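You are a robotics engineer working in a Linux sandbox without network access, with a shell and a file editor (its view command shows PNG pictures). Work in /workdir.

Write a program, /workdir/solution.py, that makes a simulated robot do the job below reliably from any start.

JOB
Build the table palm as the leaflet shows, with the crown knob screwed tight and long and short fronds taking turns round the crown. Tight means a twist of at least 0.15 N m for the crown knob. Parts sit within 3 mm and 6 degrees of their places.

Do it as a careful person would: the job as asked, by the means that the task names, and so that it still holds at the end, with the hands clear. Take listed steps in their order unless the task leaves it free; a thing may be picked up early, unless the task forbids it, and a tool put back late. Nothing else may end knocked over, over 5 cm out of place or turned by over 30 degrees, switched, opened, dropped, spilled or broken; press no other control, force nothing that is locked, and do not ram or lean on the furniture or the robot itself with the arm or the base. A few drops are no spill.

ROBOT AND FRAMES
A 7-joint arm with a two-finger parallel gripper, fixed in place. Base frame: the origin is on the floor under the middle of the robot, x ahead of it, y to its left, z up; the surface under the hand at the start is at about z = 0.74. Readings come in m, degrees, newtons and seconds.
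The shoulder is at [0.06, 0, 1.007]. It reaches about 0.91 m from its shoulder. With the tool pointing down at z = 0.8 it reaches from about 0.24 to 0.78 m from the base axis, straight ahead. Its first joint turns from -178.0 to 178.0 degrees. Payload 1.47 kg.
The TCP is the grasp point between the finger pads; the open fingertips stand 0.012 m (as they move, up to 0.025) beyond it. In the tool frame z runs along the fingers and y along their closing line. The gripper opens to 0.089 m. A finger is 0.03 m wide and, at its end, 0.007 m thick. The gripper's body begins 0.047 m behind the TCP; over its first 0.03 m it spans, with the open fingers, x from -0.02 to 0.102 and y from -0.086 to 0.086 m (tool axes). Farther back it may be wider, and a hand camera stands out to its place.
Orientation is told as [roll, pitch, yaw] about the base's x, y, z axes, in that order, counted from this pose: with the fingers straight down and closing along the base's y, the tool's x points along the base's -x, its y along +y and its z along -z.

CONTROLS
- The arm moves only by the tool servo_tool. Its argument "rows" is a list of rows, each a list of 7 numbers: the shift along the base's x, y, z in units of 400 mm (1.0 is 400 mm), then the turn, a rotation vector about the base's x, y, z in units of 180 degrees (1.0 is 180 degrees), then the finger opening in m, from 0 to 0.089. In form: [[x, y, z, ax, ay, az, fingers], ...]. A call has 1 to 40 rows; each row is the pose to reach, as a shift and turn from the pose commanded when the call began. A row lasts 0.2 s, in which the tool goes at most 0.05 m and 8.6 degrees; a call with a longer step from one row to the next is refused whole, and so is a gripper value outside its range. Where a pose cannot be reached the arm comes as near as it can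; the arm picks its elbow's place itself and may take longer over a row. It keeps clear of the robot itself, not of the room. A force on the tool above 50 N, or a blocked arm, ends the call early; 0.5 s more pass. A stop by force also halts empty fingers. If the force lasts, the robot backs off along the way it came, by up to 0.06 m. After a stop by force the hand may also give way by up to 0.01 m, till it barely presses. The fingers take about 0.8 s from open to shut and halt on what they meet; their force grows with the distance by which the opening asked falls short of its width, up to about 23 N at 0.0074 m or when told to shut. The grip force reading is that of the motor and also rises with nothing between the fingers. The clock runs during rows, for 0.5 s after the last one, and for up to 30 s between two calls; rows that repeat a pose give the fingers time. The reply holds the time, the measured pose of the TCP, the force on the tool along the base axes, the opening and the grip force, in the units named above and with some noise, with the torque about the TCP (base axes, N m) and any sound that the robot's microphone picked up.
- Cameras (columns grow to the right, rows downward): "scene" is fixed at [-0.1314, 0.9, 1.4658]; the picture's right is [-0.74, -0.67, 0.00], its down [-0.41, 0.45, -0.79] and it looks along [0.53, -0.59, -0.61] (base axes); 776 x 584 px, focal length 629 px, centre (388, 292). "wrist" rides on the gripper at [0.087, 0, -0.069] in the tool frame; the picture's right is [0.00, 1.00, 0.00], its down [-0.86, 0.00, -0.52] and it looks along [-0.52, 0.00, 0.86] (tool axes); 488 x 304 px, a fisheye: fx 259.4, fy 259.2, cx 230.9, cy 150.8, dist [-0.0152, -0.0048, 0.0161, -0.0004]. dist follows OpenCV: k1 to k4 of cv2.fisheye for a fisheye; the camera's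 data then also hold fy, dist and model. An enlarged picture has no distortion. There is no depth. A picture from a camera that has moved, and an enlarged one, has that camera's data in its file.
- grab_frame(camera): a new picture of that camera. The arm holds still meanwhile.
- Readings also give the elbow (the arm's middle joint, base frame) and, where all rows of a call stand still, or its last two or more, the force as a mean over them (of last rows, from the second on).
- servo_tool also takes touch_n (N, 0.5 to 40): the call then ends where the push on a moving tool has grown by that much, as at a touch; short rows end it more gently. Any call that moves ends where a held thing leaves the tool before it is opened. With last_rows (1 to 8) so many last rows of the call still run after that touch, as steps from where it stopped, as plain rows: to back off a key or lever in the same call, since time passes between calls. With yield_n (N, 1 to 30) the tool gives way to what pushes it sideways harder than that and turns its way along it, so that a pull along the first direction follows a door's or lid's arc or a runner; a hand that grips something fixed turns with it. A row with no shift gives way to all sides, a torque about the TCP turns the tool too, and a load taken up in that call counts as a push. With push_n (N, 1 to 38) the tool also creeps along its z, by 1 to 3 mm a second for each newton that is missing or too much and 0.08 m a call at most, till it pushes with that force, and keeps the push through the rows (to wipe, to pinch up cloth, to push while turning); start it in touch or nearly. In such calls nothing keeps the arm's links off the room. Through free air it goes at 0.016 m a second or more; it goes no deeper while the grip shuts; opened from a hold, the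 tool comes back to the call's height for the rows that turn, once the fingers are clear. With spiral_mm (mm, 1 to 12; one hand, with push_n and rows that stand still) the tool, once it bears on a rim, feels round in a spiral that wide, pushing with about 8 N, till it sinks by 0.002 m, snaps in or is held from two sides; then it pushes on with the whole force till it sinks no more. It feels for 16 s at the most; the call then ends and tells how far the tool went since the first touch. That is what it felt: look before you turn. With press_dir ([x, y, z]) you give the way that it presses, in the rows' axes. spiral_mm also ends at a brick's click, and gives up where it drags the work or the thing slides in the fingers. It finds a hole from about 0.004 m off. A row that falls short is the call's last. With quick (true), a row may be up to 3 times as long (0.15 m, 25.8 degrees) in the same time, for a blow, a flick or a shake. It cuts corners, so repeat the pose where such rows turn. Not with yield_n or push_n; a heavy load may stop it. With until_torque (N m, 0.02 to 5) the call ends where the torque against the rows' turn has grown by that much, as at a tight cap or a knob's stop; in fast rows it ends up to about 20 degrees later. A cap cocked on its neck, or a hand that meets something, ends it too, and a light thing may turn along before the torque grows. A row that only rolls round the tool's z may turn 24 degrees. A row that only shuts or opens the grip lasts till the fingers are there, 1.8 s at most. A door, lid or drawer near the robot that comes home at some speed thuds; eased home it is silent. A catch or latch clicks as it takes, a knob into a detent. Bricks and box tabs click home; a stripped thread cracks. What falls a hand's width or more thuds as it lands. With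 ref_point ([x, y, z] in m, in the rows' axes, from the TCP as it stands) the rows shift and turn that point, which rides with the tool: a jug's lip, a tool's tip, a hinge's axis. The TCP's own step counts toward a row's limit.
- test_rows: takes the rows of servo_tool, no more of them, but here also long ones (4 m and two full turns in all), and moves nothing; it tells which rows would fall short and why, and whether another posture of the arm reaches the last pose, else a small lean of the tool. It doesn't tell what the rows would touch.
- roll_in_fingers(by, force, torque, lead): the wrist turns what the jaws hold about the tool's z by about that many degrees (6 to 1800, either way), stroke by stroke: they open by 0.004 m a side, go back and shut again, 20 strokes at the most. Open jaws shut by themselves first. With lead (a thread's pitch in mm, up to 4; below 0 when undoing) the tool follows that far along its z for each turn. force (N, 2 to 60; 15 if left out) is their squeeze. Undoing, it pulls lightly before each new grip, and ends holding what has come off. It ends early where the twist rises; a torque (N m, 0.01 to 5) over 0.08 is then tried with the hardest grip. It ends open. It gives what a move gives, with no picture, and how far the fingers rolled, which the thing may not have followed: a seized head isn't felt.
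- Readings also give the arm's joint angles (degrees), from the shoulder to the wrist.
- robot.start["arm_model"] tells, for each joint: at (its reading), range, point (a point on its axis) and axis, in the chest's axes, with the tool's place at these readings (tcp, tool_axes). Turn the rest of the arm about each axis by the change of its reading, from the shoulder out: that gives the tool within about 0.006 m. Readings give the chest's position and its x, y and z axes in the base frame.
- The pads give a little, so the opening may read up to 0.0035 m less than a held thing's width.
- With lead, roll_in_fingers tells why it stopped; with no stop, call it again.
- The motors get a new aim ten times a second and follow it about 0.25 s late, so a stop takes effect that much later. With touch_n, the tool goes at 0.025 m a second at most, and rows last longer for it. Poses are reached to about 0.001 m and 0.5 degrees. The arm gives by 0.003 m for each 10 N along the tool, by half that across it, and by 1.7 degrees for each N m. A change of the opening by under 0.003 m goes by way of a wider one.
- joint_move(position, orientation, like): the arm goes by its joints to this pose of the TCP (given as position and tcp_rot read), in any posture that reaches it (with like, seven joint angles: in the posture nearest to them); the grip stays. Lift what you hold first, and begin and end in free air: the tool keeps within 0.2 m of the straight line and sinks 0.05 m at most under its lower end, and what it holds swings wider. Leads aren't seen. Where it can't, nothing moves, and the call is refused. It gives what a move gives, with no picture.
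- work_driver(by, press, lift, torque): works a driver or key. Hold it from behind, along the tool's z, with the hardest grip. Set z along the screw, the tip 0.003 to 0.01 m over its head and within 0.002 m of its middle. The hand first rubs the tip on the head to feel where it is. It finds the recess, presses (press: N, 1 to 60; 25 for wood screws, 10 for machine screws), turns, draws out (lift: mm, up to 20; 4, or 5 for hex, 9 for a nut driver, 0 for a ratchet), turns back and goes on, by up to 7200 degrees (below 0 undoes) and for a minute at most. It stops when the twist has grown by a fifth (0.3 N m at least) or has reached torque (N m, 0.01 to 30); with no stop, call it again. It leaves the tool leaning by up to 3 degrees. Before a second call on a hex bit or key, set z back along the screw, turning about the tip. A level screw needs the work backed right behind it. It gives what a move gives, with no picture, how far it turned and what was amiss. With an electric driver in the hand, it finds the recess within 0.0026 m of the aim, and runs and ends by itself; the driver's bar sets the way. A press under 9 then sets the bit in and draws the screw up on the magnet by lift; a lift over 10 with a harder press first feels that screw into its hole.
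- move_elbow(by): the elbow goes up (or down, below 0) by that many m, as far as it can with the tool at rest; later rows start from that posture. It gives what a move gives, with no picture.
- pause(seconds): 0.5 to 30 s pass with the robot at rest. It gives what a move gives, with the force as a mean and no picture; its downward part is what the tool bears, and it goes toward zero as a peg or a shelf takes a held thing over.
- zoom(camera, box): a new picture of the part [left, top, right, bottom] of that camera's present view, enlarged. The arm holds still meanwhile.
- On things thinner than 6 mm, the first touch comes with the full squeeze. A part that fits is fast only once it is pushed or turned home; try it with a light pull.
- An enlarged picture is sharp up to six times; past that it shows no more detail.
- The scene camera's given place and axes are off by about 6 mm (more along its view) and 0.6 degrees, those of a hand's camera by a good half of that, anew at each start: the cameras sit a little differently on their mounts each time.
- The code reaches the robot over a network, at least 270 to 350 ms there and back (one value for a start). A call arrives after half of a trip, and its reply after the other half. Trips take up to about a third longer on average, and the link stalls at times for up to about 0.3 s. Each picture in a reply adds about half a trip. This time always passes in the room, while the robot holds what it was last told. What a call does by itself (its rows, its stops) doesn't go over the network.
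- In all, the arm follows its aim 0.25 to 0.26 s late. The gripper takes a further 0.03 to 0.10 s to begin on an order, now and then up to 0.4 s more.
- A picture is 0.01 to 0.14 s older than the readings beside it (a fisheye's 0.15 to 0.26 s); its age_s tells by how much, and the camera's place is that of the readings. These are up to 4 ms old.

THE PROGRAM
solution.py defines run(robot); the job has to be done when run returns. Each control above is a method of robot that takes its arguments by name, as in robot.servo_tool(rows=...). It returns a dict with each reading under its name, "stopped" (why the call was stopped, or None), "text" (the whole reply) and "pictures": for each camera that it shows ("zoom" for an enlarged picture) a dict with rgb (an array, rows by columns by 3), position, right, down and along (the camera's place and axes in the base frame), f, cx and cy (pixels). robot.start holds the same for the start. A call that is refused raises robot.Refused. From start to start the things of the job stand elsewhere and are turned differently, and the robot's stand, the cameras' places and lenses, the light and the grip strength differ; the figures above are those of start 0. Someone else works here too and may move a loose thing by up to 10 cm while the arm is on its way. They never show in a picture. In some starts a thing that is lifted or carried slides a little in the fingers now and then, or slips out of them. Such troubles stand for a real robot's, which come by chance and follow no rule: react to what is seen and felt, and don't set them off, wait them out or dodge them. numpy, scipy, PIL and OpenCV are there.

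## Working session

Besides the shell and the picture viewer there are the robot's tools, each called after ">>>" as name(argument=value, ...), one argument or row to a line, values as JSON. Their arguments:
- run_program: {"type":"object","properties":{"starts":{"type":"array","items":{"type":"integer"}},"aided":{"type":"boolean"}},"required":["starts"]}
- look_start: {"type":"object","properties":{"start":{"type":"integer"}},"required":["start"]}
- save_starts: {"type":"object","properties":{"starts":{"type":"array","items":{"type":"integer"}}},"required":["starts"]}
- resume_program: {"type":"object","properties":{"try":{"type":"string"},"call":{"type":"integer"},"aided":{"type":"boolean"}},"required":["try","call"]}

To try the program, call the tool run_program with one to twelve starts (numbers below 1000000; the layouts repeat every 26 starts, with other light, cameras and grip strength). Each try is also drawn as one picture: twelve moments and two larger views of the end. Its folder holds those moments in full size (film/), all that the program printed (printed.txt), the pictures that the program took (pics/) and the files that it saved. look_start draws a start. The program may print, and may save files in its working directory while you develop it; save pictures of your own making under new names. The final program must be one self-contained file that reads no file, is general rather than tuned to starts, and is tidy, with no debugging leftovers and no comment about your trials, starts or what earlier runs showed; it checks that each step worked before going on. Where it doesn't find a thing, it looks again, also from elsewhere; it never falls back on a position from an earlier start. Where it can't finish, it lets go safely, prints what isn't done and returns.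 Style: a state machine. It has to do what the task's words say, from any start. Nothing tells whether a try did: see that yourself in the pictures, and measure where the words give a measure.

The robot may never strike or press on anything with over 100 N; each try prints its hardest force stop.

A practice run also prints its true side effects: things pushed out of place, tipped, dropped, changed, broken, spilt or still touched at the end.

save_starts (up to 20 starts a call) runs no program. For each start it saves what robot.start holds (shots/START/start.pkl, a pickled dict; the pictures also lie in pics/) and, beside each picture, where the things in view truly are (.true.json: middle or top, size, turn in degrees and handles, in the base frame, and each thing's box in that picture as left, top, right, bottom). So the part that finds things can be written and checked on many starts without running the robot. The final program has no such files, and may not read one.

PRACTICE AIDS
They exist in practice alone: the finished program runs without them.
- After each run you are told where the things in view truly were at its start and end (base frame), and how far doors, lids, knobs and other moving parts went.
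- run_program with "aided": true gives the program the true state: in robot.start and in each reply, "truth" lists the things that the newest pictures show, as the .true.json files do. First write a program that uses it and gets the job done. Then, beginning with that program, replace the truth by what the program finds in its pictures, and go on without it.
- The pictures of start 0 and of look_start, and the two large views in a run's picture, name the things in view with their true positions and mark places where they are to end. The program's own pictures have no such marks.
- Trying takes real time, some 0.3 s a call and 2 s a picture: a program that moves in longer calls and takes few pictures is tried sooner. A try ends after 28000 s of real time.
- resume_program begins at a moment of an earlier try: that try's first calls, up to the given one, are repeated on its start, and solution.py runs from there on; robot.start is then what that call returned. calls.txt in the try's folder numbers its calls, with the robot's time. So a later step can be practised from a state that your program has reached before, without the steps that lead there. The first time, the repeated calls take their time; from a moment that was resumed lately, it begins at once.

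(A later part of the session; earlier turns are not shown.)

>>> run_program(
  starts=[0,2,6,9,10,4,8],
  aided=true,
)

```text
start 0: the program ran to its end; ended at 448 s after 278 calls; force stops 0; side effects: none; picture: runs/015_start0/film.png
truly, at the start (base frame, m): weighted palm pot middle [0.567, 0.175, 0.851], turned 162.0 degrees; trunk foot middle [0.361, 0.423, 0.761], turned 94.0 degrees; trunk section middle [0.446, 0.347, 0.761], turned -179.0 degrees; trunk section middle [0.557, 0.385, 0.753], turned 161.0 degrees; trunk section middle [0.318, 0.33, 0.761], turned -145.0 degrees; trunk section middle [0.243, 0.602, 0.753], turned -34.0 degrees; coconut ring middle [0.382, 0.206, 0.748], turned -93.0 degrees; slotted crown middle [0.275, 0.434, 0.757], turned 73.0 degrees; long frond middle [0.344, 0.025, 0.775], turned -2.0 degrees; short frond middle [0.292, 0.142, 0.75], turned -153.0 degrees; long frond middle [0.339, -0.105, 0.775], turned -2.0 degrees; short frond middle [0.329, -0.039, 0.794], turned -2.0 degrees; long frond middle [0.503, -0.313, 0.768], turned 157.0 degrees; short frond middle [0.412, -0.31, 0.752], turned -167.0 degrees; long frond middle [0.336, -0.17, 0.775], turned -2.0 degrees; short frond middle [0.466, -0.11, 0.794], turned -2.0 degrees
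truly, at the end (base frame, m): weighted palm pot middle [0.567, 0.175, 0.851], turned 162.0 degrees; trunk foot middle [0.361, 0.423, 0.761], turned 94.0 degrees; trunk section middle [0.446, 0.347, 0.761], turned -179.0 degrees; trunk section middle [0.557, 0.385, 0.753], turned 161.0 degrees; trunk section middle [0.318, 0.33, 0.761], turned -145.0 degrees; trunk section middle [0.243, 0.602, 0.753], turned -34.0 degrees; coconut ring middle [0.382, 0.206, 0.748], turned -93.0 degrees; slotted crown middle [0.275, 0.434, 0.757], turned 73.0 degrees; long frond middle [0.344, 0.025, 0.775], turned -2.0 degrees; short frond middle [0.527, -0.268, 0.754], turned -60.0 degrees; long frond middle [0.338, -0.105, 0.775], turned -2.0 degrees; short frond middle [0.329, -0.039, 0.794], turned -2.0 degrees; long frond middle [0.768, -0.065, 0.768], turned -115.0 degrees; short frond middle [0.471, 0.02, 0.794], turned -2.0 degrees; long frond middle [0.336, -0.17, 0.775], turned -2.0 degrees; short frond middle [0.466, -0.11, 0.794], turned -2.0 degrees

start 2: the program ran to its end; ended at 443 s after 223 calls; force stops 0; side effects: none; picture: runs/015_start2/film.png
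truly, at the start (base frame, m): weighted palm pot middle [0.577, 0.068, 0.851], turned 86.0 degrees; trunk foot middle [0.408, 0.494, 0.761], turned -175.0 degrees; trunk section middle [0.227, 0.299, 0.753], turned 52.0 degrees; trunk section middle [0.279, 0.093, 0.753], turned 17.0 degrees; trunk section middle [0.558, 0.22, 0.753], turned 115.0 degrees; trunk section middle [0.327, 0.266, 0.761], turned -112.0 degrees; coconut ring middle [0.203, 0.439, 0.748], turned 35.0 degrees; slotted crown middle [0.241, 0.198, 0.751], turned 136.0 degrees; long frond middle [0.349, -0.089, 0.775], turned 0.0 degrees; short frond middle [0.477, -0.154, 0.794], turned 0.0 degrees; long frond middle [0.35, -0.219, 0.775], turned 0.0 degrees; short frond middle [0.337, -0.155, 0.794], turned 0.0 degrees; long frond middle [0.527, -0.38, 0.768], turned -17.0 degrees; short frond middle [0.387, 0.001, 0.754], turned 149.0 degrees; long frond middle [0.328, -0.34, 0.761], turned 92.0 degrees; short frond middle [0.478, -0.219, 0.794], turned 0.0 degrees
truly, at the end (base frame, m): weighted palm pot middle [0.577, 0.068, 0.851], turned 86.0 degrees; trunk foot middle [0.408, 0.494, 0.761], turned -175.0 degrees; trunk section middle [0.227, 0.299, 0.753], turned 52.0 degrees; trunk section middle [0.279, 0.093, 0.753], turned 17.0 degrees; trunk section middle [0.558, 0.22, 0.753], turned 115.0 degrees; trunk section middle [0.327, 0.266, 0.761], turned -112.0 degrees; coconut ring middle [0.203, 0.439, 0.748], turned 35.0 degrees; slotted crown middle [0.241, 0.198, 0.751], turned 136.0 degrees; long frond middle [0.349, -0.09, 0.775], turned 0.0 degrees; short frond middle [0.477, -0.154, 0.794], turned 0.0 degrees; long frond middle [0.35, -0.22, 0.775], turned 0.0 degrees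; short frond middle [0.337, -0.155, 0.794], turned 0.0 degrees; long frond middle [0.489, -0.088, 0.775], turned 0.0 degrees; short frond middle [0.239, -0.285, 0.794], turned -180.0 degrees; long frond middle [0.328, -0.34, 0.761], turned 92.0 degrees; short frond middle [0.477, -0.219, 0.794], turned 0.0 degrees

start 6: the program ran to its end; ended at 713 s after 410 calls; force stops 0; side effects: none; picture: runs/015_start6/film.png
truly, at the start (base frame, m): weighted palm pot middle [0.483, 0.252, 0.851], turned -88.0 degrees; trunk foot middle [0.599, 0.471, 0.753], turned 100.0 degrees; trunk section middle [0.313, 0.661, 0.753], turned 34.0 degrees; trunk section middle [0.473, 0.512, 0.761], turned 167.0 degrees; trunk section middle [0.443, 0.715, 0.753], turned 5.0 degrees; trunk section middle [0.451, 0.446, 0.761], turned -96.0 degrees; coconut ring middle [0.291, 0.545, 0.748], turned -126.0 degrees; slotted crown middle [0.405, 0.603, 0.759], turned -51.0 degrees; long frond middle [0.329, 0.016, 0.761], turned 14.0 degrees; short frond middle [0.647, 0.234, 0.749], turned -116.0 degrees; long frond middle [0.4, -0.069, 0.775], turned 2.0 degrees; short frond middle [0.324, 0.255, 0.749], turned -33.0 degrees; long frond middle [0.639, -0.147, 0.761], turned 166.0 degrees; short frond middle [0.523, 0.066, 0.794], turned 2.0 degrees; long frond middle [0.458, -0.206, 0.768], turned 66.0 degrees; short frond middle [0.527, -0.064, 0.794], turned 2.0 degrees
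truly, at the end (base frame, m): weighted palm pot middle [0.483, 0.252, 0.851], turned -88.0 degrees; trunk foot middle [0.599, 0.471, 0.753], turned 100.0 degrees; trunk section middle [0.313, 0.661, 0.753], turned 34.0 degrees; trunk section middle [0.473, 0.512, 0.761], turned 167.0 degrees; trunk section middle [0.443, 0.715, 0.753], turned 5.0 degrees; trunk section middle [0.451, 0.446, 0.761], turned -96.0 degrees; coconut ring middle [0.291, 0.545, 0.748], turned -126.0 degrees; slotted crown middle [0.405, 0.603, 0.759], turned -51.0 degrees; long frond middle [0.328, 0.016, 0.761], turned 14.0 degrees; short frond middle [0.647, 0.234, 0.749], turned -116.0 degrees; long frond middle [0.4, -0.068, 0.775], turned 2.0 degrees; short frond middle [0.324, 0.255, 0.749], turned -33.0 degrees; long frond middle [0.402, -0.133, 0.775], turned 2.0 degrees; short frond middle [0.523, 0.066, 0.794], turned 2.0 degrees; long frond middle [0.541, -0.129, 0.775], turned 2.0 degrees; short frond middle [0.527, -0.064, 0.794], turned 2.0 degrees

start 9: the program ran to its end; ended at 407 s after 241 calls; force stops 0; side effects: none; picture: runs/015_start9/film.png
truly, at the start (base frame, m): weighted palm pot middle [0.665, 0.182, 0.851], turned -38.0 degrees; trunk foot middle [0.523, 0.378, 0.761], turned -170.0 degrees; trunk section middle [0.634, 0.574, 0.753], turned -106.0 degrees; trunk section middle [0.645, 0.426, 0.753], turned -39.0 degrees; trunk section middle [0.474, 0.145, 0.753], turned 125.0 degrees; trunk section middle [0.453, 0.532, 0.761], turned -165.0 degrees; coconut ring middle [0.333, 0.498, 0.748], turned 72.0 degrees; slotted crown middle [0.339, 0.343, 0.751], turned -130.0 degrees; long frond middle [0.446, 0.021, 0.775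], turned -4.0 degrees; short frond middle [0.335, 0.161, 0.75], turned 118.0 degrees; long frond middle [0.437, -0.109, 0.775], turned -4.0 degrees; short frond middle [0.429, -0.043, 0.794], turned -4.0 degrees; long frond middle [0.562, -0.222, 0.769], turned 151.0 degrees; short frond middle [0.573, 0.012, 0.794], turned -4.0 degrees; long frond middle [0.356, -0.272, 0.768], turned -49.0 degrees; short frond middle [0.564, -0.118, 0.794], turned -4.0 degrees
truly, at the end (base frame, m): weighted palm pot middle [0.665, 0.182, 0.851], turned -38.0 degrees; trunk foot middle [0.523, 0.378, 0.761], turned -170.0 degrees; trunk section middle [0.634, 0.574, 0.753], turned -106.0 degrees; trunk section middle [0.645, 0.426, 0.753], turned -39.0 degrees; trunk section middle [0.474, 0.145, 0.753], turned 125.0 degrees; trunk section middle [0.453, 0.532, 0.761], turned -165.0 degrees; coconut ring middle [0.333, 0.498, 0.748], turned 72.0 degrees; slotted crown middle [0.339, 0.343, 0.751], turned -130.0 degrees; long frond middle [0.445, 0.02, 0.775], turned -4.0 degrees; short frond middle [0.321, -0.167, 0.794], turned 176.0 degrees; long frond middle [0.436, -0.109, 0.775], turned -4.0 degrees; short frond middle [0.428, -0.044, 0.794], turned -4.0 degrees; long frond middle [0.539, -0.289, 0.768], turned -159.0 degrees; short frond middle [0.573, 0.012, 0.794], turned -4.0 degrees; long frond middle [0.58, -0.054, 0.775], turned -4.0 degrees; short frond middle [0.564, -0.118, 0.794], turned -4.0 degrees

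start 10: the program ran to its end; ended at 678 s after 386 calls; force stops 0; side effects: palm frond4 on the floor; picture: runs/015_start10/film.png
truly, at the start (base frame, m): weighted palm pot middle [0.492, 0.139, 0.851], turned -78.0 degrees; trunk foot middle [0.562, 0.399, 0.753], turned 37.0 degrees; trunk section middle [0.416, 0.287, 0.761], turned 13.0 degrees; trunk section middle [0.576, 0.279, 0.753], turned 75.0 degrees; trunk section middle [0.562, 0.616, 0.753], turned 170.0 degrees; trunk section middle [0.473, 0.507, 0.761], turned 69.0 degrees; coconut ring middle [0.288, 0.452, 0.748], turned 171.0 degrees; slotted crown middle [0.396, 0.548, 0.759], turned 109.0 degrees; long frond middle [0.382, -0.022, 0.775], turned 0.0 degrees; short frond middle [0.509, -0.087, 0.794], turned 0.0 degrees; long frond middle [0.382, -0.152, 0.775], turned 0.0 degrees; short frond middle [0.369, -0.087, 0.794], turned 0.0 degrees; long frond middle [0.549, -0.34, 0.768], turned -58.0 degrees; short frond middle [0.285, 0.079, 0.742], turned 54.0 degrees; long frond middle [0.377, -0.341, 0.757], turned -155.0 degrees; short frond middle [0.509, -0.152, 0.794], turned 0.0 degrees
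truly, at the end (base frame, m): weighted palm pot middle [0.492, 0.139, 0.851], turned -78.0 degrees; trunk foot middle [0.562, 0.399, 0.753], turned 37.0 degrees; trunk section middle [0.416, 0.287, 0.761], turned 13.0 degrees; trunk section middle [0.576, 0.279, 0.753], turned 75.0 degrees; trunk section middle [0.562, 0.616, 0.753], turned 170.0 degrees; trunk section middle [0.473, 0.507, 0.761], turned 69.0 degrees; coconut ring middle [0.288, 0.452, 0.748], turned 171.0 degrees; slotted crown middle [0.396, 0.548, 0.759], turned 109.0 degrees; long frond middle [0.381, -0.022, 0.775], turned 0.0 degrees; short frond middle [0.509, -0.088, 0.794], turned 0.0 degrees; long frond middle [0.381, -0.152, 0.775], turned 0.0 degrees; short frond middle [0.369, -0.087, 0.794], turned 0.0 degrees; long frond middle [0.477, -0.519, 0.028], turned 64.0 degrees; short frond middle [0.285, 0.079, 0.742], turned 54.0 degrees; long frond middle [0.521, -0.218, 0.775], turned 0.0 degrees; short frond middle [0.509, -0.153, 0.794], turned 0.0 degrees

start 4: the program ran to its end; ended at 402 s after 223 calls; force stops 0; side effects: none; picture: runs/015_start4/film.png
truly, at the start (base frame, m): weighted palm pot middle [0.515, 0.033, 0.851], turned 19.0 degrees; trunk foot middle [0.238, 0.204, 0.753], turned -118.0 degrees; trunk section middle [0.296, 0.435, 0.761], turned -77.0 degrees; trunk section middle [0.523, 0.194, 0.753], turned -94.0 degrees; trunk section middle [0.548, 0.335, 0.753], turned 103.0 degrees; trunk section middle [0.287, 0.052, 0.753], turned 135.0 degrees; coconut ring middle [0.392, 0.24, 0.756], turned 143.0 degrees; slotted crown middle [0.411, 0.419, 0.759], turned -143.0 degrees; long frond middle [0.332, -0.122, 0.775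], turned 0.0 degrees; short frond middle [0.459, -0.187, 0.794], turned 0.0 degrees; long frond middle [0.332, -0.252, 0.775], turned 0.0 degrees; short frond middle [0.316, -0.376, 0.757], turned -46.0 degrees; long frond middle [0.447, -0.445, 0.757], turned -37.0 degrees; short frond middle [0.459, -0.122, 0.794], turned 0.0 degrees; long frond middle [0.332, -0.317, 0.775], turned 0.0 degrees; short frond middle [0.686, -0.255, 0.749], turned 170.0 degrees
truly, at the end (base frame, m): weighted palm pot middle [0.515, 0.033, 0.851], turned 19.0 degrees; trunk foot middle [0.238, 0.204, 0.753], turned -118.0 degrees; trunk section middle [0.296, 0.435, 0.761], turned -77.0 degrees; trunk section middle [0.523, 0.194, 0.753], turned -94.0 degrees; trunk section middle [0.548, 0.335, 0.753], turned 103.0 degrees; trunk section middle [0.287, 0.052, 0.753], turned 135.0 degrees; coconut ring middle [0.392, 0.24, 0.756], turned 143.0 degrees; slotted crown middle [0.411, 0.419, 0.759], turned -143.0 degrees; long frond middle [0.332, -0.122, 0.775], turned 0.0 degrees; short frond middle [0.459, -0.187, 0.794], turned 0.0 degrees; long frond middle [0.332, -0.252, 0.775], turned 0.0 degrees; short frond middle [0.459, -0.317, 0.794], turned 0.0 degrees; long frond middle [0.447, -0.445, 0.757], turned -37.0 degrees; short frond middle [0.46, -0.123, 0.794], turned 0.0 degrees; long frond middle [0.261, -0.32, 0.761], turned -30.0 degrees; short frond middle [0.221, -0.19, 0.794], turned 180.0 degrees

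start 8: the program ran to its end; ended at 356 s after 223 calls; force stops 0; side effects: none; picture: runs/015_start8/film.png
truly, at the start (base frame, m): weighted palm pot middle [0.516, 0.236, 0.851], turned -116.0 degrees; trunk foot middle [0.363, 0.648, 0.761], turned -86.0 degrees; trunk section middle [0.243, 0.528, 0.753], turned 107.0 degrees; trunk section middle [0.355, 0.319, 0.753], turned -116.0 degrees; trunk section middle [0.542, 0.62, 0.753], turned 52.0 degrees; trunk section middle [0.375, 0.38, 0.761], turned 168.0 degrees; coconut ring middle [0.318, 0.506, 0.756], turned 160.0 degrees; slotted crown middle [0.264, 0.637, 0.755], turned -162.0 degrees; long frond middle [0.332, 0.078, 0.775], turned 0.0 degrees; short frond middle [0.459, 0.013, 0.794], turned 0.0 degrees; long frond middle [0.31, 0.199, 0.757], turned 33.0 degrees; short frond middle [0.319, 0.013, 0.794], turned 0.0 degrees; long frond middle [0.548, -0.211, 0.757], turned 179.0 degrees; short frond middle [0.459, 0.078, 0.794], turned 0.0 degrees; long frond middle [0.332, -0.117, 0.775], turned 0.0 degrees; short frond middle [0.358, -0.209, 0.749], turned -109.0 degrees
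truly, at the end (base frame, m): weighted palm pot middle [0.596, 0.245, 0.851], turned -117.0 degrees; trunk foot middle [0.363, 0.648, 0.761], turned -86.0 degrees; trunk section middle [0.243, 0.528, 0.753], turned 107.0 degrees; trunk section middle [0.355, 0.319, 0.753], turned -116.0 degrees; trunk section middle [0.542, 0.62, 0.753], turned 52.0 degrees; trunk section middle [0.375, 0.38, 0.761], turned 168.0 degrees; coconut ring middle [0.318, 0.506, 0.756], turned 160.0 degrees; slotted crown middle [0.264, 0.637, 0.755], turned -162.0 degrees; long frond middle [0.332, 0.08, 0.775], turned 0.0 degrees; short frond middle [0.46, 0.014, 0.794], turned 0.0 degrees; long frond middle [0.31, 0.199, 0.757], turned 33.0 degrees; short frond middle [0.32, 0.015, 0.794], turned 0.0 degrees; long frond middle [0.548, -0.211, 0.757], turned 179.0 degrees; short frond middle [0.46, 0.079, 0.794], turned 0.0 degrees; long frond middle [0.332, -0.115, 0.775], turned 0.0 degrees; short frond middle [0.459, -0.114, 0.794], turned 0.0 degrees
```

```bash
cd /workdir; for s in 0 10; do echo "== $s"; awk '/>> choose/{f=1} f' runs/015_start$s/notes.txt | grep -v ">> lift\|width" | cut -c1-170; done
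```

```text
== 0
[82 v19] >> choose long frond [ 559.4 -335.3  761.2] yaw158 tilt161.1
[82 v19] >> inspect long frond t 106.4
[88 v21]    refit q0.94 moved 1.0 [ 559.3 -335.8  760.3] yaw157 tilt160.3 | truth d[-1.1 -0.5 -0.3] yaw157 tilt160
[88 v21] >> pick long frond t 137.8
[88 v21]    plan turn_over cost 5.7 tilt 20/85 tip [12.  0. 16.] x [-1.  0. -0.] goal [ 675.3 -173.9  865.5] yaw120 tilt94.7
[93 v22]    refit q0.93 moved 0.2 [ 559.3 -335.6  760.5] yaw158 tilt160.6 | truth d[-1.2 -0.5 -0.4] yaw157 tilt160
[99 v22] >> turn_over long frond t 161.9
[105 v22]    press 2 part at [ 675.1 -173.1  865.2] off [0.1 0.5 5.5] F [ 0.4 -0.7  1.1]
[106 v22]    ease 0.0079 0.0079 3.9 [ 0.24 -0.34  0.53]
[108 v22]    swing [-0.2 -0.3  4.2] [-0.11, -0.04, -0.04] 0.0079 4.0 off [0.  0.1 0.8] ([0.67, -0.165, 0.804], 84)
[110 v22]    swing [0.  0.4 1.1] [-0.01, 0.0, 0.02] 0.0079 3.4 off [-0.2  1.1 -0.7] ([0.661, -0.149, 0.8], 67)
[112 v22]    swing [-1.1 -0.3  0.8] [-0.01, -0.01, -0.02] 0.0079 4.0 off [-1.1  0.7 -1.1] ([0.653, -0.136, 0.79], 49)
[114 v22]    swing [-0.4 -0.1  1. ] [-0.01, -0.04, -0.03] 0.0079 3.8 off [ 0.9 -0.3  0.2] ([0.649, -0.128, 0.775], 31)
[116 v22]    swing [0.  0.7 0. ] [-0.04, -0.04, 0.01] 0.0079 3.7 off [ 0.5 -1.1  1.3] ([0.645, -0.121, 0.758], 14)
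[119 v22] >> inspect long frond t 192.1
[127 v24]    refit q0.95 moved 5.3 [613.6 -68.  758.7] yaw-60 tilt13.4 | truth d[ 0.7 -0.5 -0.3] yaw-60 tilt13
[127 v24] >> inspect_holder long frond t 203.8
[135 v26]    holder [-0.4  0.4  0. ]
[135 v26] >> pick long frond t 215.5
[135 v26]    plan park cost 3.6 tilt 13/0 tip [9. 0. 6.] x [1. 0. 0.] goal [ 414.4 -172.9  766. ] yaw-2 tilt0.0
[138 v27]    refit q0.95 moved 0.1 [613.6 -68.  758.7] yaw-60 tilt13.6 | truth d[ 0.8 -0.4 -0.5] yaw-60 tilt13
[145 v27] !! pick Trouble the fingers have no proper hold of the long frond
[145 v27] >> recover long frond t 231.7
[145 v27] >> choose short frond [ 465.  -328.1  746.9] yaw-168 tilt70.4
[145 v27] >> inspect short frond t 231.7
[155 v29]    refit q0.94 moved 5.6 [ 460.8 -331.8  747.8] yaw-170 tilt68.8 | truth d[-0.7  0.  -0.9] yaw-170 tilt70
[155 v29] >> inspect_holder short frond t 244.4
[163 v31]    holder [ 0.1 -0.4  0. ]
[163 v31] >> pick short frond t 256.7
[163 v31]    plan park cost 23.0 tilt 44/51 tip [11.  5. 20.] x [-0.4  0.8 -0.5] goal [419.8 -43.3 766. ] yaw-2 tilt0.0
[166 v32]    refit q0.93 moved 0.2 [ 460.9 -331.8  748. ] yaw-170 tilt69.1 | truth d[-0.7 -0.  -1. ] yaw-170 tilt70
[173 v32] >> park short frond t 273.0
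[178 v33]    inhand prior  | truth d[ 0.7 -1.1 -0.5] yaw-1 tilt2 KEPT [0. 0. 0.] [0. 0. 0.]  | truth d[ 0.7 -1.1 -0.5] yaw-1 tilt2
[183 v33]    press 3 part at [420.3 -42.7 782.4] off [ 0.5  0.7 23.3] F [-1.   0.6  0.7]
[191 v33]    press 3 part at [417.6 -43.1 766.7] off [-0.   0.2  7.6] F [ 1.7  0.  -0.2]
[192 v33]    press 5 part at [417.8 -43.1 766.6] off [ 0.2 -0.1  6.5] F [ 1.6 -0.2 -0.8]
[195 v33] >> inspect short frond t 308.4
[203 v35]    refit q0.96 moved 0.7 [419.8 -43.2 766.7] yaw-2 tilt3.5 | truth d[1.5 0.7 0.7] yaw-2 tilt3
[203 v35] >> inspect_holder short frond t 320.2
[209 v37]    holder [-0.6  0.3  0. ]
[209 v37] >> pick short frond t 334.2
[209 v37]    plan park cost 5.8 tilt 6/10 tip [9. 0. 9.] x [1.  0.  0.2] goal [421.8  21.9 766. ] yaw-2 tilt0.0
[212 v38]    refit q0.96 moved 0.1 [419.7 -43.2 766.8] yaw-3 tilt3.5 | truth d[1.4 0.5 0.8] yaw-2 tilt3
[220 v38]    weight -0.06
[221 v38] >> park short frond t 354.1
[224 v39]    inhand prior  | truth d[ 0.2  0.5 -0.4] yaw-2 tilt1 KEPT [0. 0. 0.] [0. 0. 0.]  | truth d[ 0.2  0.5 -0.4] yaw-2 tilt1
[230 v39]    press 3 part at [421.3  22.  766.2] off [-0.4  0.1  7.2] F [-0.5 -0.1  0.7]
[231 v39]    press 5 part at [421.3  22.  766.2] off [ 0.  -0.1  6.2] F [0.  0.5 0.3]
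[240 v41]    refit q0.96 moved 1.6 [421.7  21.7 767.6] yaw-2 tilt3.7 | truth d[0.5 0.1 1.5] yaw-2 tilt3
[240 v41] >> choose short frond [348.6 136.5 745.6] yaw-154 tilt67.1
[240 v41] >> inspect short frond t 383.3
[250 v43]    refit q0.94 moved 3.2 [348.7 138.1 748.4] yaw-153 tilt69.1 | truth d[-0.2 -0.2 -1.2] yaw-153 tilt70
[250 v43] >> pick short frond t 396.5
[250 v43]    plan set_down cost 19.0 tilt 25/25 tip [13. -2. 22.] x [-0.6  0.  -0.8] goal [ 528.1 -212.9  749.2] yaw-60 tilt69.1
[253 v44]    refit q0.93 moved 0.1 [348.6 138.  748.4] yaw-154 tilt68.8 | truth d[-0.4 -0.1 -1.6] yaw-153 tilt70
[260 v44] >> set_down short frond t 417.4
[264 v44]    press 2 part at [ 527.9 -212.3  755.3] off [-0.1  0.5 11.9] F [ 0.2 -0.4  0.5]
[267 v44] >> inspect short frond t 430.4
[275 v46]    refit q0.90 moved 1.0 [ 528.8 -212.5  755.5] yaw-60 tilt75.0 | truth d[ 0.7 -1.5 -0.1] yaw-60 tilt76
[275 v46] >> finish short frond t 440.9
[278 v46] END 0 448.0 cpu 69
== 10
[62 v19] >> choose long frond [ 518.  -287.   762.7] yaw-58 tilt162.1
[62 v19] >> inspect long frond t 85.1
[68 v21]    refit q0.95 moved 1.5 [ 517.9 -287.2  764.3] yaw-58 tilt162.0 | truth d[-0.  -0.6  0.1] yaw-58 tilt162
[68 v21] >> pick long frond t 117.6
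[68 v21]    plan turn_over cost 7.6 tilt 27/85 tip [12.  0. 16.] x [-1.   0.   0.2] goal [ 484.3 -459.5  863.7] yaw-90 tilt84.7
[71 v22]    refit q0.95 moved 0.3 [ 518.  -287.1  764. ] yaw-58 tilt161.8 | truth d[ 0.  -0.5 -0. ] yaw-58 tilt162
[78 v22] >> turn_over long frond t 141.6
[81 v22]    press 2 part at [ 484.  -458.8  857. ] off [-0.3 -0.  -0.6] F [0.3 1.  0.3]
[82 v22]    ease 0.0079 0.0079 5.3 [-0.08  0.09 -0.07]
[84 v22]    swing [ 0.2  0.1 -0.3] [-0.05, 0.01, 0.0] 0.0079 5.1 off [-0.1  0.8  0.4] ([0.484, -0.451, 0.793], 88)
[86 v22]    swing [ 1.  -0.1  0. ] [0.02, 0.01, -0.01] 0.0079 4.4 off [-0.7 -0.1  0. ] ([0.484, -0.436, 0.782], 75)
[88 v22]    swing [ 0.4  0.1 -0.2] [-0.02, 0.0, 0.02] 0.0079 4.7 off [ 0.5 -0.8  0.5] ([0.484, -0.422, 0.768], 63)
[90 v22]    swing [ 0.  -0.4  0. ] [-0.02, 0.04, -0.01] 0.0079 4.8 off [ 0.7 -0.  -0.8] ([0.484, -0.413, 0.752], 49)
[92 v22]    swing [ 0.  -1.   0.4] [-0.07, 0.02, -0.01] 0.0079 5.6 off [-0.6 -0.1  0.8] ([0.484, -0.412, 0.739], 30)
[95 v22] >> inspect long frond t 169.9
[101 v24]    refit None
[101 v24] !! inspect Lost the long frond is not where it was
[101 v24] >> recover long frond t 177.3
[101 v24] >> survey long frond t 177.3
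[137 v35]    pot [-2.4  0.8  0. ]
[137 v35] >> map_table long frond t 224.0
[137 v35]    map [('cocori', 0.92), ('crowcr', 1.0), ('crowkn', 0.87), ('longfr', 0.92), ('longfr', 0.92), ('shorfr', 0.66), ('shorfr', 0.91), ('shorfr', 0.93), ('shorfr'
[137 v35] >> choose short frond [ 334.6 -298.1  754.6] yaw171 tilt81.0
[137 v35] >> inspect short frond t 224.0
[143 v37]    refit q0.73 moved 10.9 [ 333.4 -299.9  743.9] yaw170 tilt76.0 | truth d[ 4.9  7.9 -0.5] yaw-161 tilt78
[143 v37] >> inspect_holder short frond t 254.4
[149 v39]    holder [-0.  -0.1  0. ]
[149 v39] >> pick short frond t 264.7
[149 v39]    plan park cost 15.6 tilt 15/66 tip [12.  2. 21.] x [0.5 0.5 0.7] goal [ 319.8 -217.3  766.1] yaw0 tilt0.0
[152 v40]    refit None
[152 v40] !! pick Lost the short frond is not where it was
[152 v40] >> recover short frond t 269.6
[152 v40] >> survey short frond t 269.6
[190 v51]    pot [-2.4 -1.   0. ]
[190 v51] >> map_table short frond t 316.6
[190 v51]    map [('cocori', 0.91), ('crowcr', 1.0), ('crowkn', 0.87), ('longfr', 0.92), ('longfr', 0.92), ('shorfr', 0.69), ('shorfr', 0.93), ('shorfr', 0.93), ('shorfr'
[190 v51] >> choose short frond [ 333.3 -297.8  741.1] yaw171 tilt77.4
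[190 v51] >> inspect short frond t 316.6
[196 v53]    refit q0.71 moved 5.5 [ 333.3 -300.7  745.8] yaw169 tilt76.9 | truth d[ 3.9  7.5 -2.1] yaw-161 tilt78
[196 v53] >> inspect_holder short frond t 352.9
[202 v55]    holder [-0.1  0.2  0. ]
[202 v55] >> pick short frond t 361.7
[202 v55]    plan park cost 17.6 tilt 28/58 tip [11. -4. 19.] x [-0.4 -0.6 -0.6] goal [ 320.  -217.1  766.1] yaw0 tilt0.0
[205 v56]    refit None
[205 v56] !! pick Lost the short frond is not where it was
[205 v56] >> recover short frond t 368.7
[205 v56] >> survey short frond t 368.7
[241 v67]    pot [-2.4  2.8  0. ]
[241 v67] >> map_table short frond t 415.3
[241 v67]    map [('cocori', 0.91), ('crowcr', 1.0), ('crowkn', 0.89), ('longfr', 0.8), ('longfr', 0.92), ('longfr', 0.93), ('shorfr', 0.92), ('shorfr', 0.92), ('shorfr',
[241 v67] >> choose long frond [ 328.3 -298.3  744.7] yaw-161 tilt78.8
[241 v67] >> inspect long frond t 415.3
[249 v69]    refit q0.84 moved 2.0 [ 329.1 -298.3  746.6] yaw-161 tilt76.9 | truth d[-0.8 -0.4 -1.8] yaw-161 tilt78
[249 v69] >> inspect_holder long frond t 450.0
[255 v71]    holder [ 0.1 -0.3  0. ]
[255 v71] >> pick long frond t 458.8
[255 v71]    plan park cost 43.2 tilt 29/68 tip [13. -1. 13.] x [0.6 0.6 0.4] goal [ 320.1 -217.4  766.1] yaw0 tilt0.0
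[258 v72] !! pick Lost the long frond has been moved
[258 v72] >> recover long frond t 464.9
[258 v72] >> survey long frond t 464.9
[294 v83]    pot [-2.4  0.9  0. ]
[294 v83] >> map_table long frond t 512.6
[294 v83]    map [('cocori', 0.92), ('crowcr', 1.0), ('crowkn', 0.86), ('longfr', 0.81), ('longfr', 0.92), ('longfr', 0.92), ('shorfr', 0.92), ('shorfr', 0.93), ('shorfr'
[294 v83] >> choose long frond [ 328.1 -298.3  744.3] yaw-160 tilt77.9
[294 v83] >> inspect long frond t 512.6
[302 v85]    refit q0.84 moved 2.9 [ 328.8 -298.3  747.2] yaw-161 tilt77.1 | truth d[-1.2 -0.2 -1.2] yaw-161 tilt78
[302 v85] >> inspect_holder long frond t 546.0
[308 v87]    holder [ 0.2 -0.1  0. ]
[308 v87] >> pick long frond t 553.6
[308 v87]    plan park cost 43.9 tilt 29/68 tip [13. -1. 13.] x [-0.6 -0.6 -0.4] goal [ 320.  -217.4  766.1] yaw0 tilt0.0
[311 v88]    refit q0.84 moved 0.2 [ 328.9 -298.5  747.1] yaw-161 tilt76.9 | truth d[-1.1 -0.5 -1.4] yaw-161 tilt78
[318 v88] >> park long frond t 570.2
[321 v89]    inhand prior  | truth d[-0.2  0.9 -2.4] yaw-1 tilt3 KEPT [0. 0. 0.] [0. 0. 0.]  | truth d[-0.2  0.9 -2.4] yaw-1 tilt3
[326 v89]    press 3 part at [ 321.3 -216.6  782.8] off [ 1.   0.6 23.9] F [0.1 0.1 0.2]
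[333 v89]    press 3 part at [ 318.2 -217.2  767. ] off [0.5 0.2 7.7] F [ 0.  -0.1  0.9]
[334 v89]    press 5 part at [ 318.1 -217.1  766.9] off [-0.3  0.1  6.9] F [0.6 0.4 0.8]
[337 v89] >> inspect long frond t 601.2
[343 v91]    refit q0.93 moved 2.3 [ 320.  -217.3  768.4] yaw-0 tilt4.0 | truth d[0.4 0.4 0.6] yaw0 tilt5
[343 v91] >> inspect_holder long frond t 610.8
[349 v93]    holder [-0.8  0.1  0. ]
[349 v93] >> pick long frond t 619.4
[349 v93]    plan park cost 4.7 tilt 4/0 tip [9. 0. 6.] x [1. 0. 0.] goal [ 459.  -217.2  766.1] yaw0 tilt0.0
[352 v94]    refit q0.94 moved 0.6 [ 320.3 -217.4  767.9] yaw-0 tilt4.0 | truth d[0.7 0.2 0. ] yaw0 tilt5
[360 v94]    weight -0.14
[361 v94] >> park long frond t 639.2
[364 v95]    inhand prior  | truth d[0.8 0.  0.2] yaw0 tilt1 KEPT [0. 0. 0.] [0. 0. 0.]  | truth d[0.8 0.  0.2] yaw0 tilt1
[369 v95]    press 3 part at [ 459.3 -217.8  766.9] off [ 0.3 -0.7  7.8] F [0.6 0.3 0.7]
[370 v95]    press 5 part at [ 459.2 -217.8  766.9] off [-0.1  0.   6.8] F [0.3 0.8 0.2]
[379 v97]    refit q0.95 moved 2.2 [ 459.5 -218.1  768.1] yaw-0 tilt4.1 | truth d[-0.1 -0.3  1.1] yaw0 tilt3
[379 v97] >> choose short frond [234.5  52.  740.8] yaw53 tilt54.1
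[379 v97] >> inspect short frond t 664.6
[385 v99]    refit q0.95 moved 1.3 [235.3  52.4 741.8] yaw54 tilt55.5 | truth d[ 0.4  0.8 -0.3] yaw54 tilt56
[385 v99] >> finish short frond t 673.5
[386 v99] END 0 678.2 cpu 165
```

```bash
cd /workdir; ls; ls src dev runs | head -150; wc -l src/*.py
```

```text
dev
pics
runs
shots
solution.py
src
start0
dev:
a.txt
b.txt
build.py
c2.py
cal0.py
cal1.py
col.py
core0.py
dbg.py
ed.py
ext.py
fm.py
fr_long_24.npy
fr_long_26.npy
fr_short_24.npy
fr_short_26.npy
frfit.py
inst.pkl
inst_long.pkl
inst_short.pkl
kin1.py
kin2.py
l.txt
l4.txt
lib0.py
lint.py
mont.py
mounts.pkl
off.py
pix.npy
pk.npy
q1.py
q2.py
q3.py
q4.py
q5.py
q6.py
r1.py
r10.py
r2.py
r3.py
r4.py
r5.py
r6.py
r7.py
r8.py
r9.py
rectlib.py
s.txt
s4.txt
scene0.pkl
scene1.pkl
scene10.pkl
scene11.pkl
scene12.pkl
scene2.pkl
scene3.pkl
scene4.pkl
scene5.pkl
scene6.pkl
scene8.pkl
scene9.pkl
shape_long_24.npy
shape_long_25.npy
shape_long_26.npy
shape_short_24.npy
site0.pkl
site1.pkl
site10.pkl
site11.pkl
site12.pkl
site2.pkl
site3.pkl
site4.pkl
site5.pkl
site6.pkl
site8.pkl
site9.pkl
sol.py
t1.py
t10.py
t11.py
t12.py
t13.py
t14.py
t2.py
t3.py
t4.py
t5.py
t6.py
t7.py
t8.py
t9.py
trace.py
v1.py
v2.py
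v3.py
x_collect.py
x_fronds.py
x_probe.py

runs:
002_start9
003_start0
004_start0
005_start0
006_start0
007_start1
008_start0
009_start11
009_start2
009_start4
009_start9
010_start0
010_start9
011_start0
011_start1
011_start10
011_start11
011_start12
011_start2
011_start3
011_start4
011_start5
011_start6
011_start8
011_start9
012_start0
013_start1
013_start3
013_start9
014_start1
014_start11
014_start3
014_start4
014_start8
015_start0
015_start10
015_start2
015_start4
015_start6
015_start8
015_start9

src:
a_core.py
b_view.py
c_fit.py
d_find.py
   269 src/a_core.py
    93 src/b_view.py
   220 src/c_fit.py
   139 src/d_find.py
   363 src/e_parts.py
   111 src/f_site.py
   240 src/g_plan.py
   259 src/h_arm.py
   520 src/i_job.py
  2214 total
```

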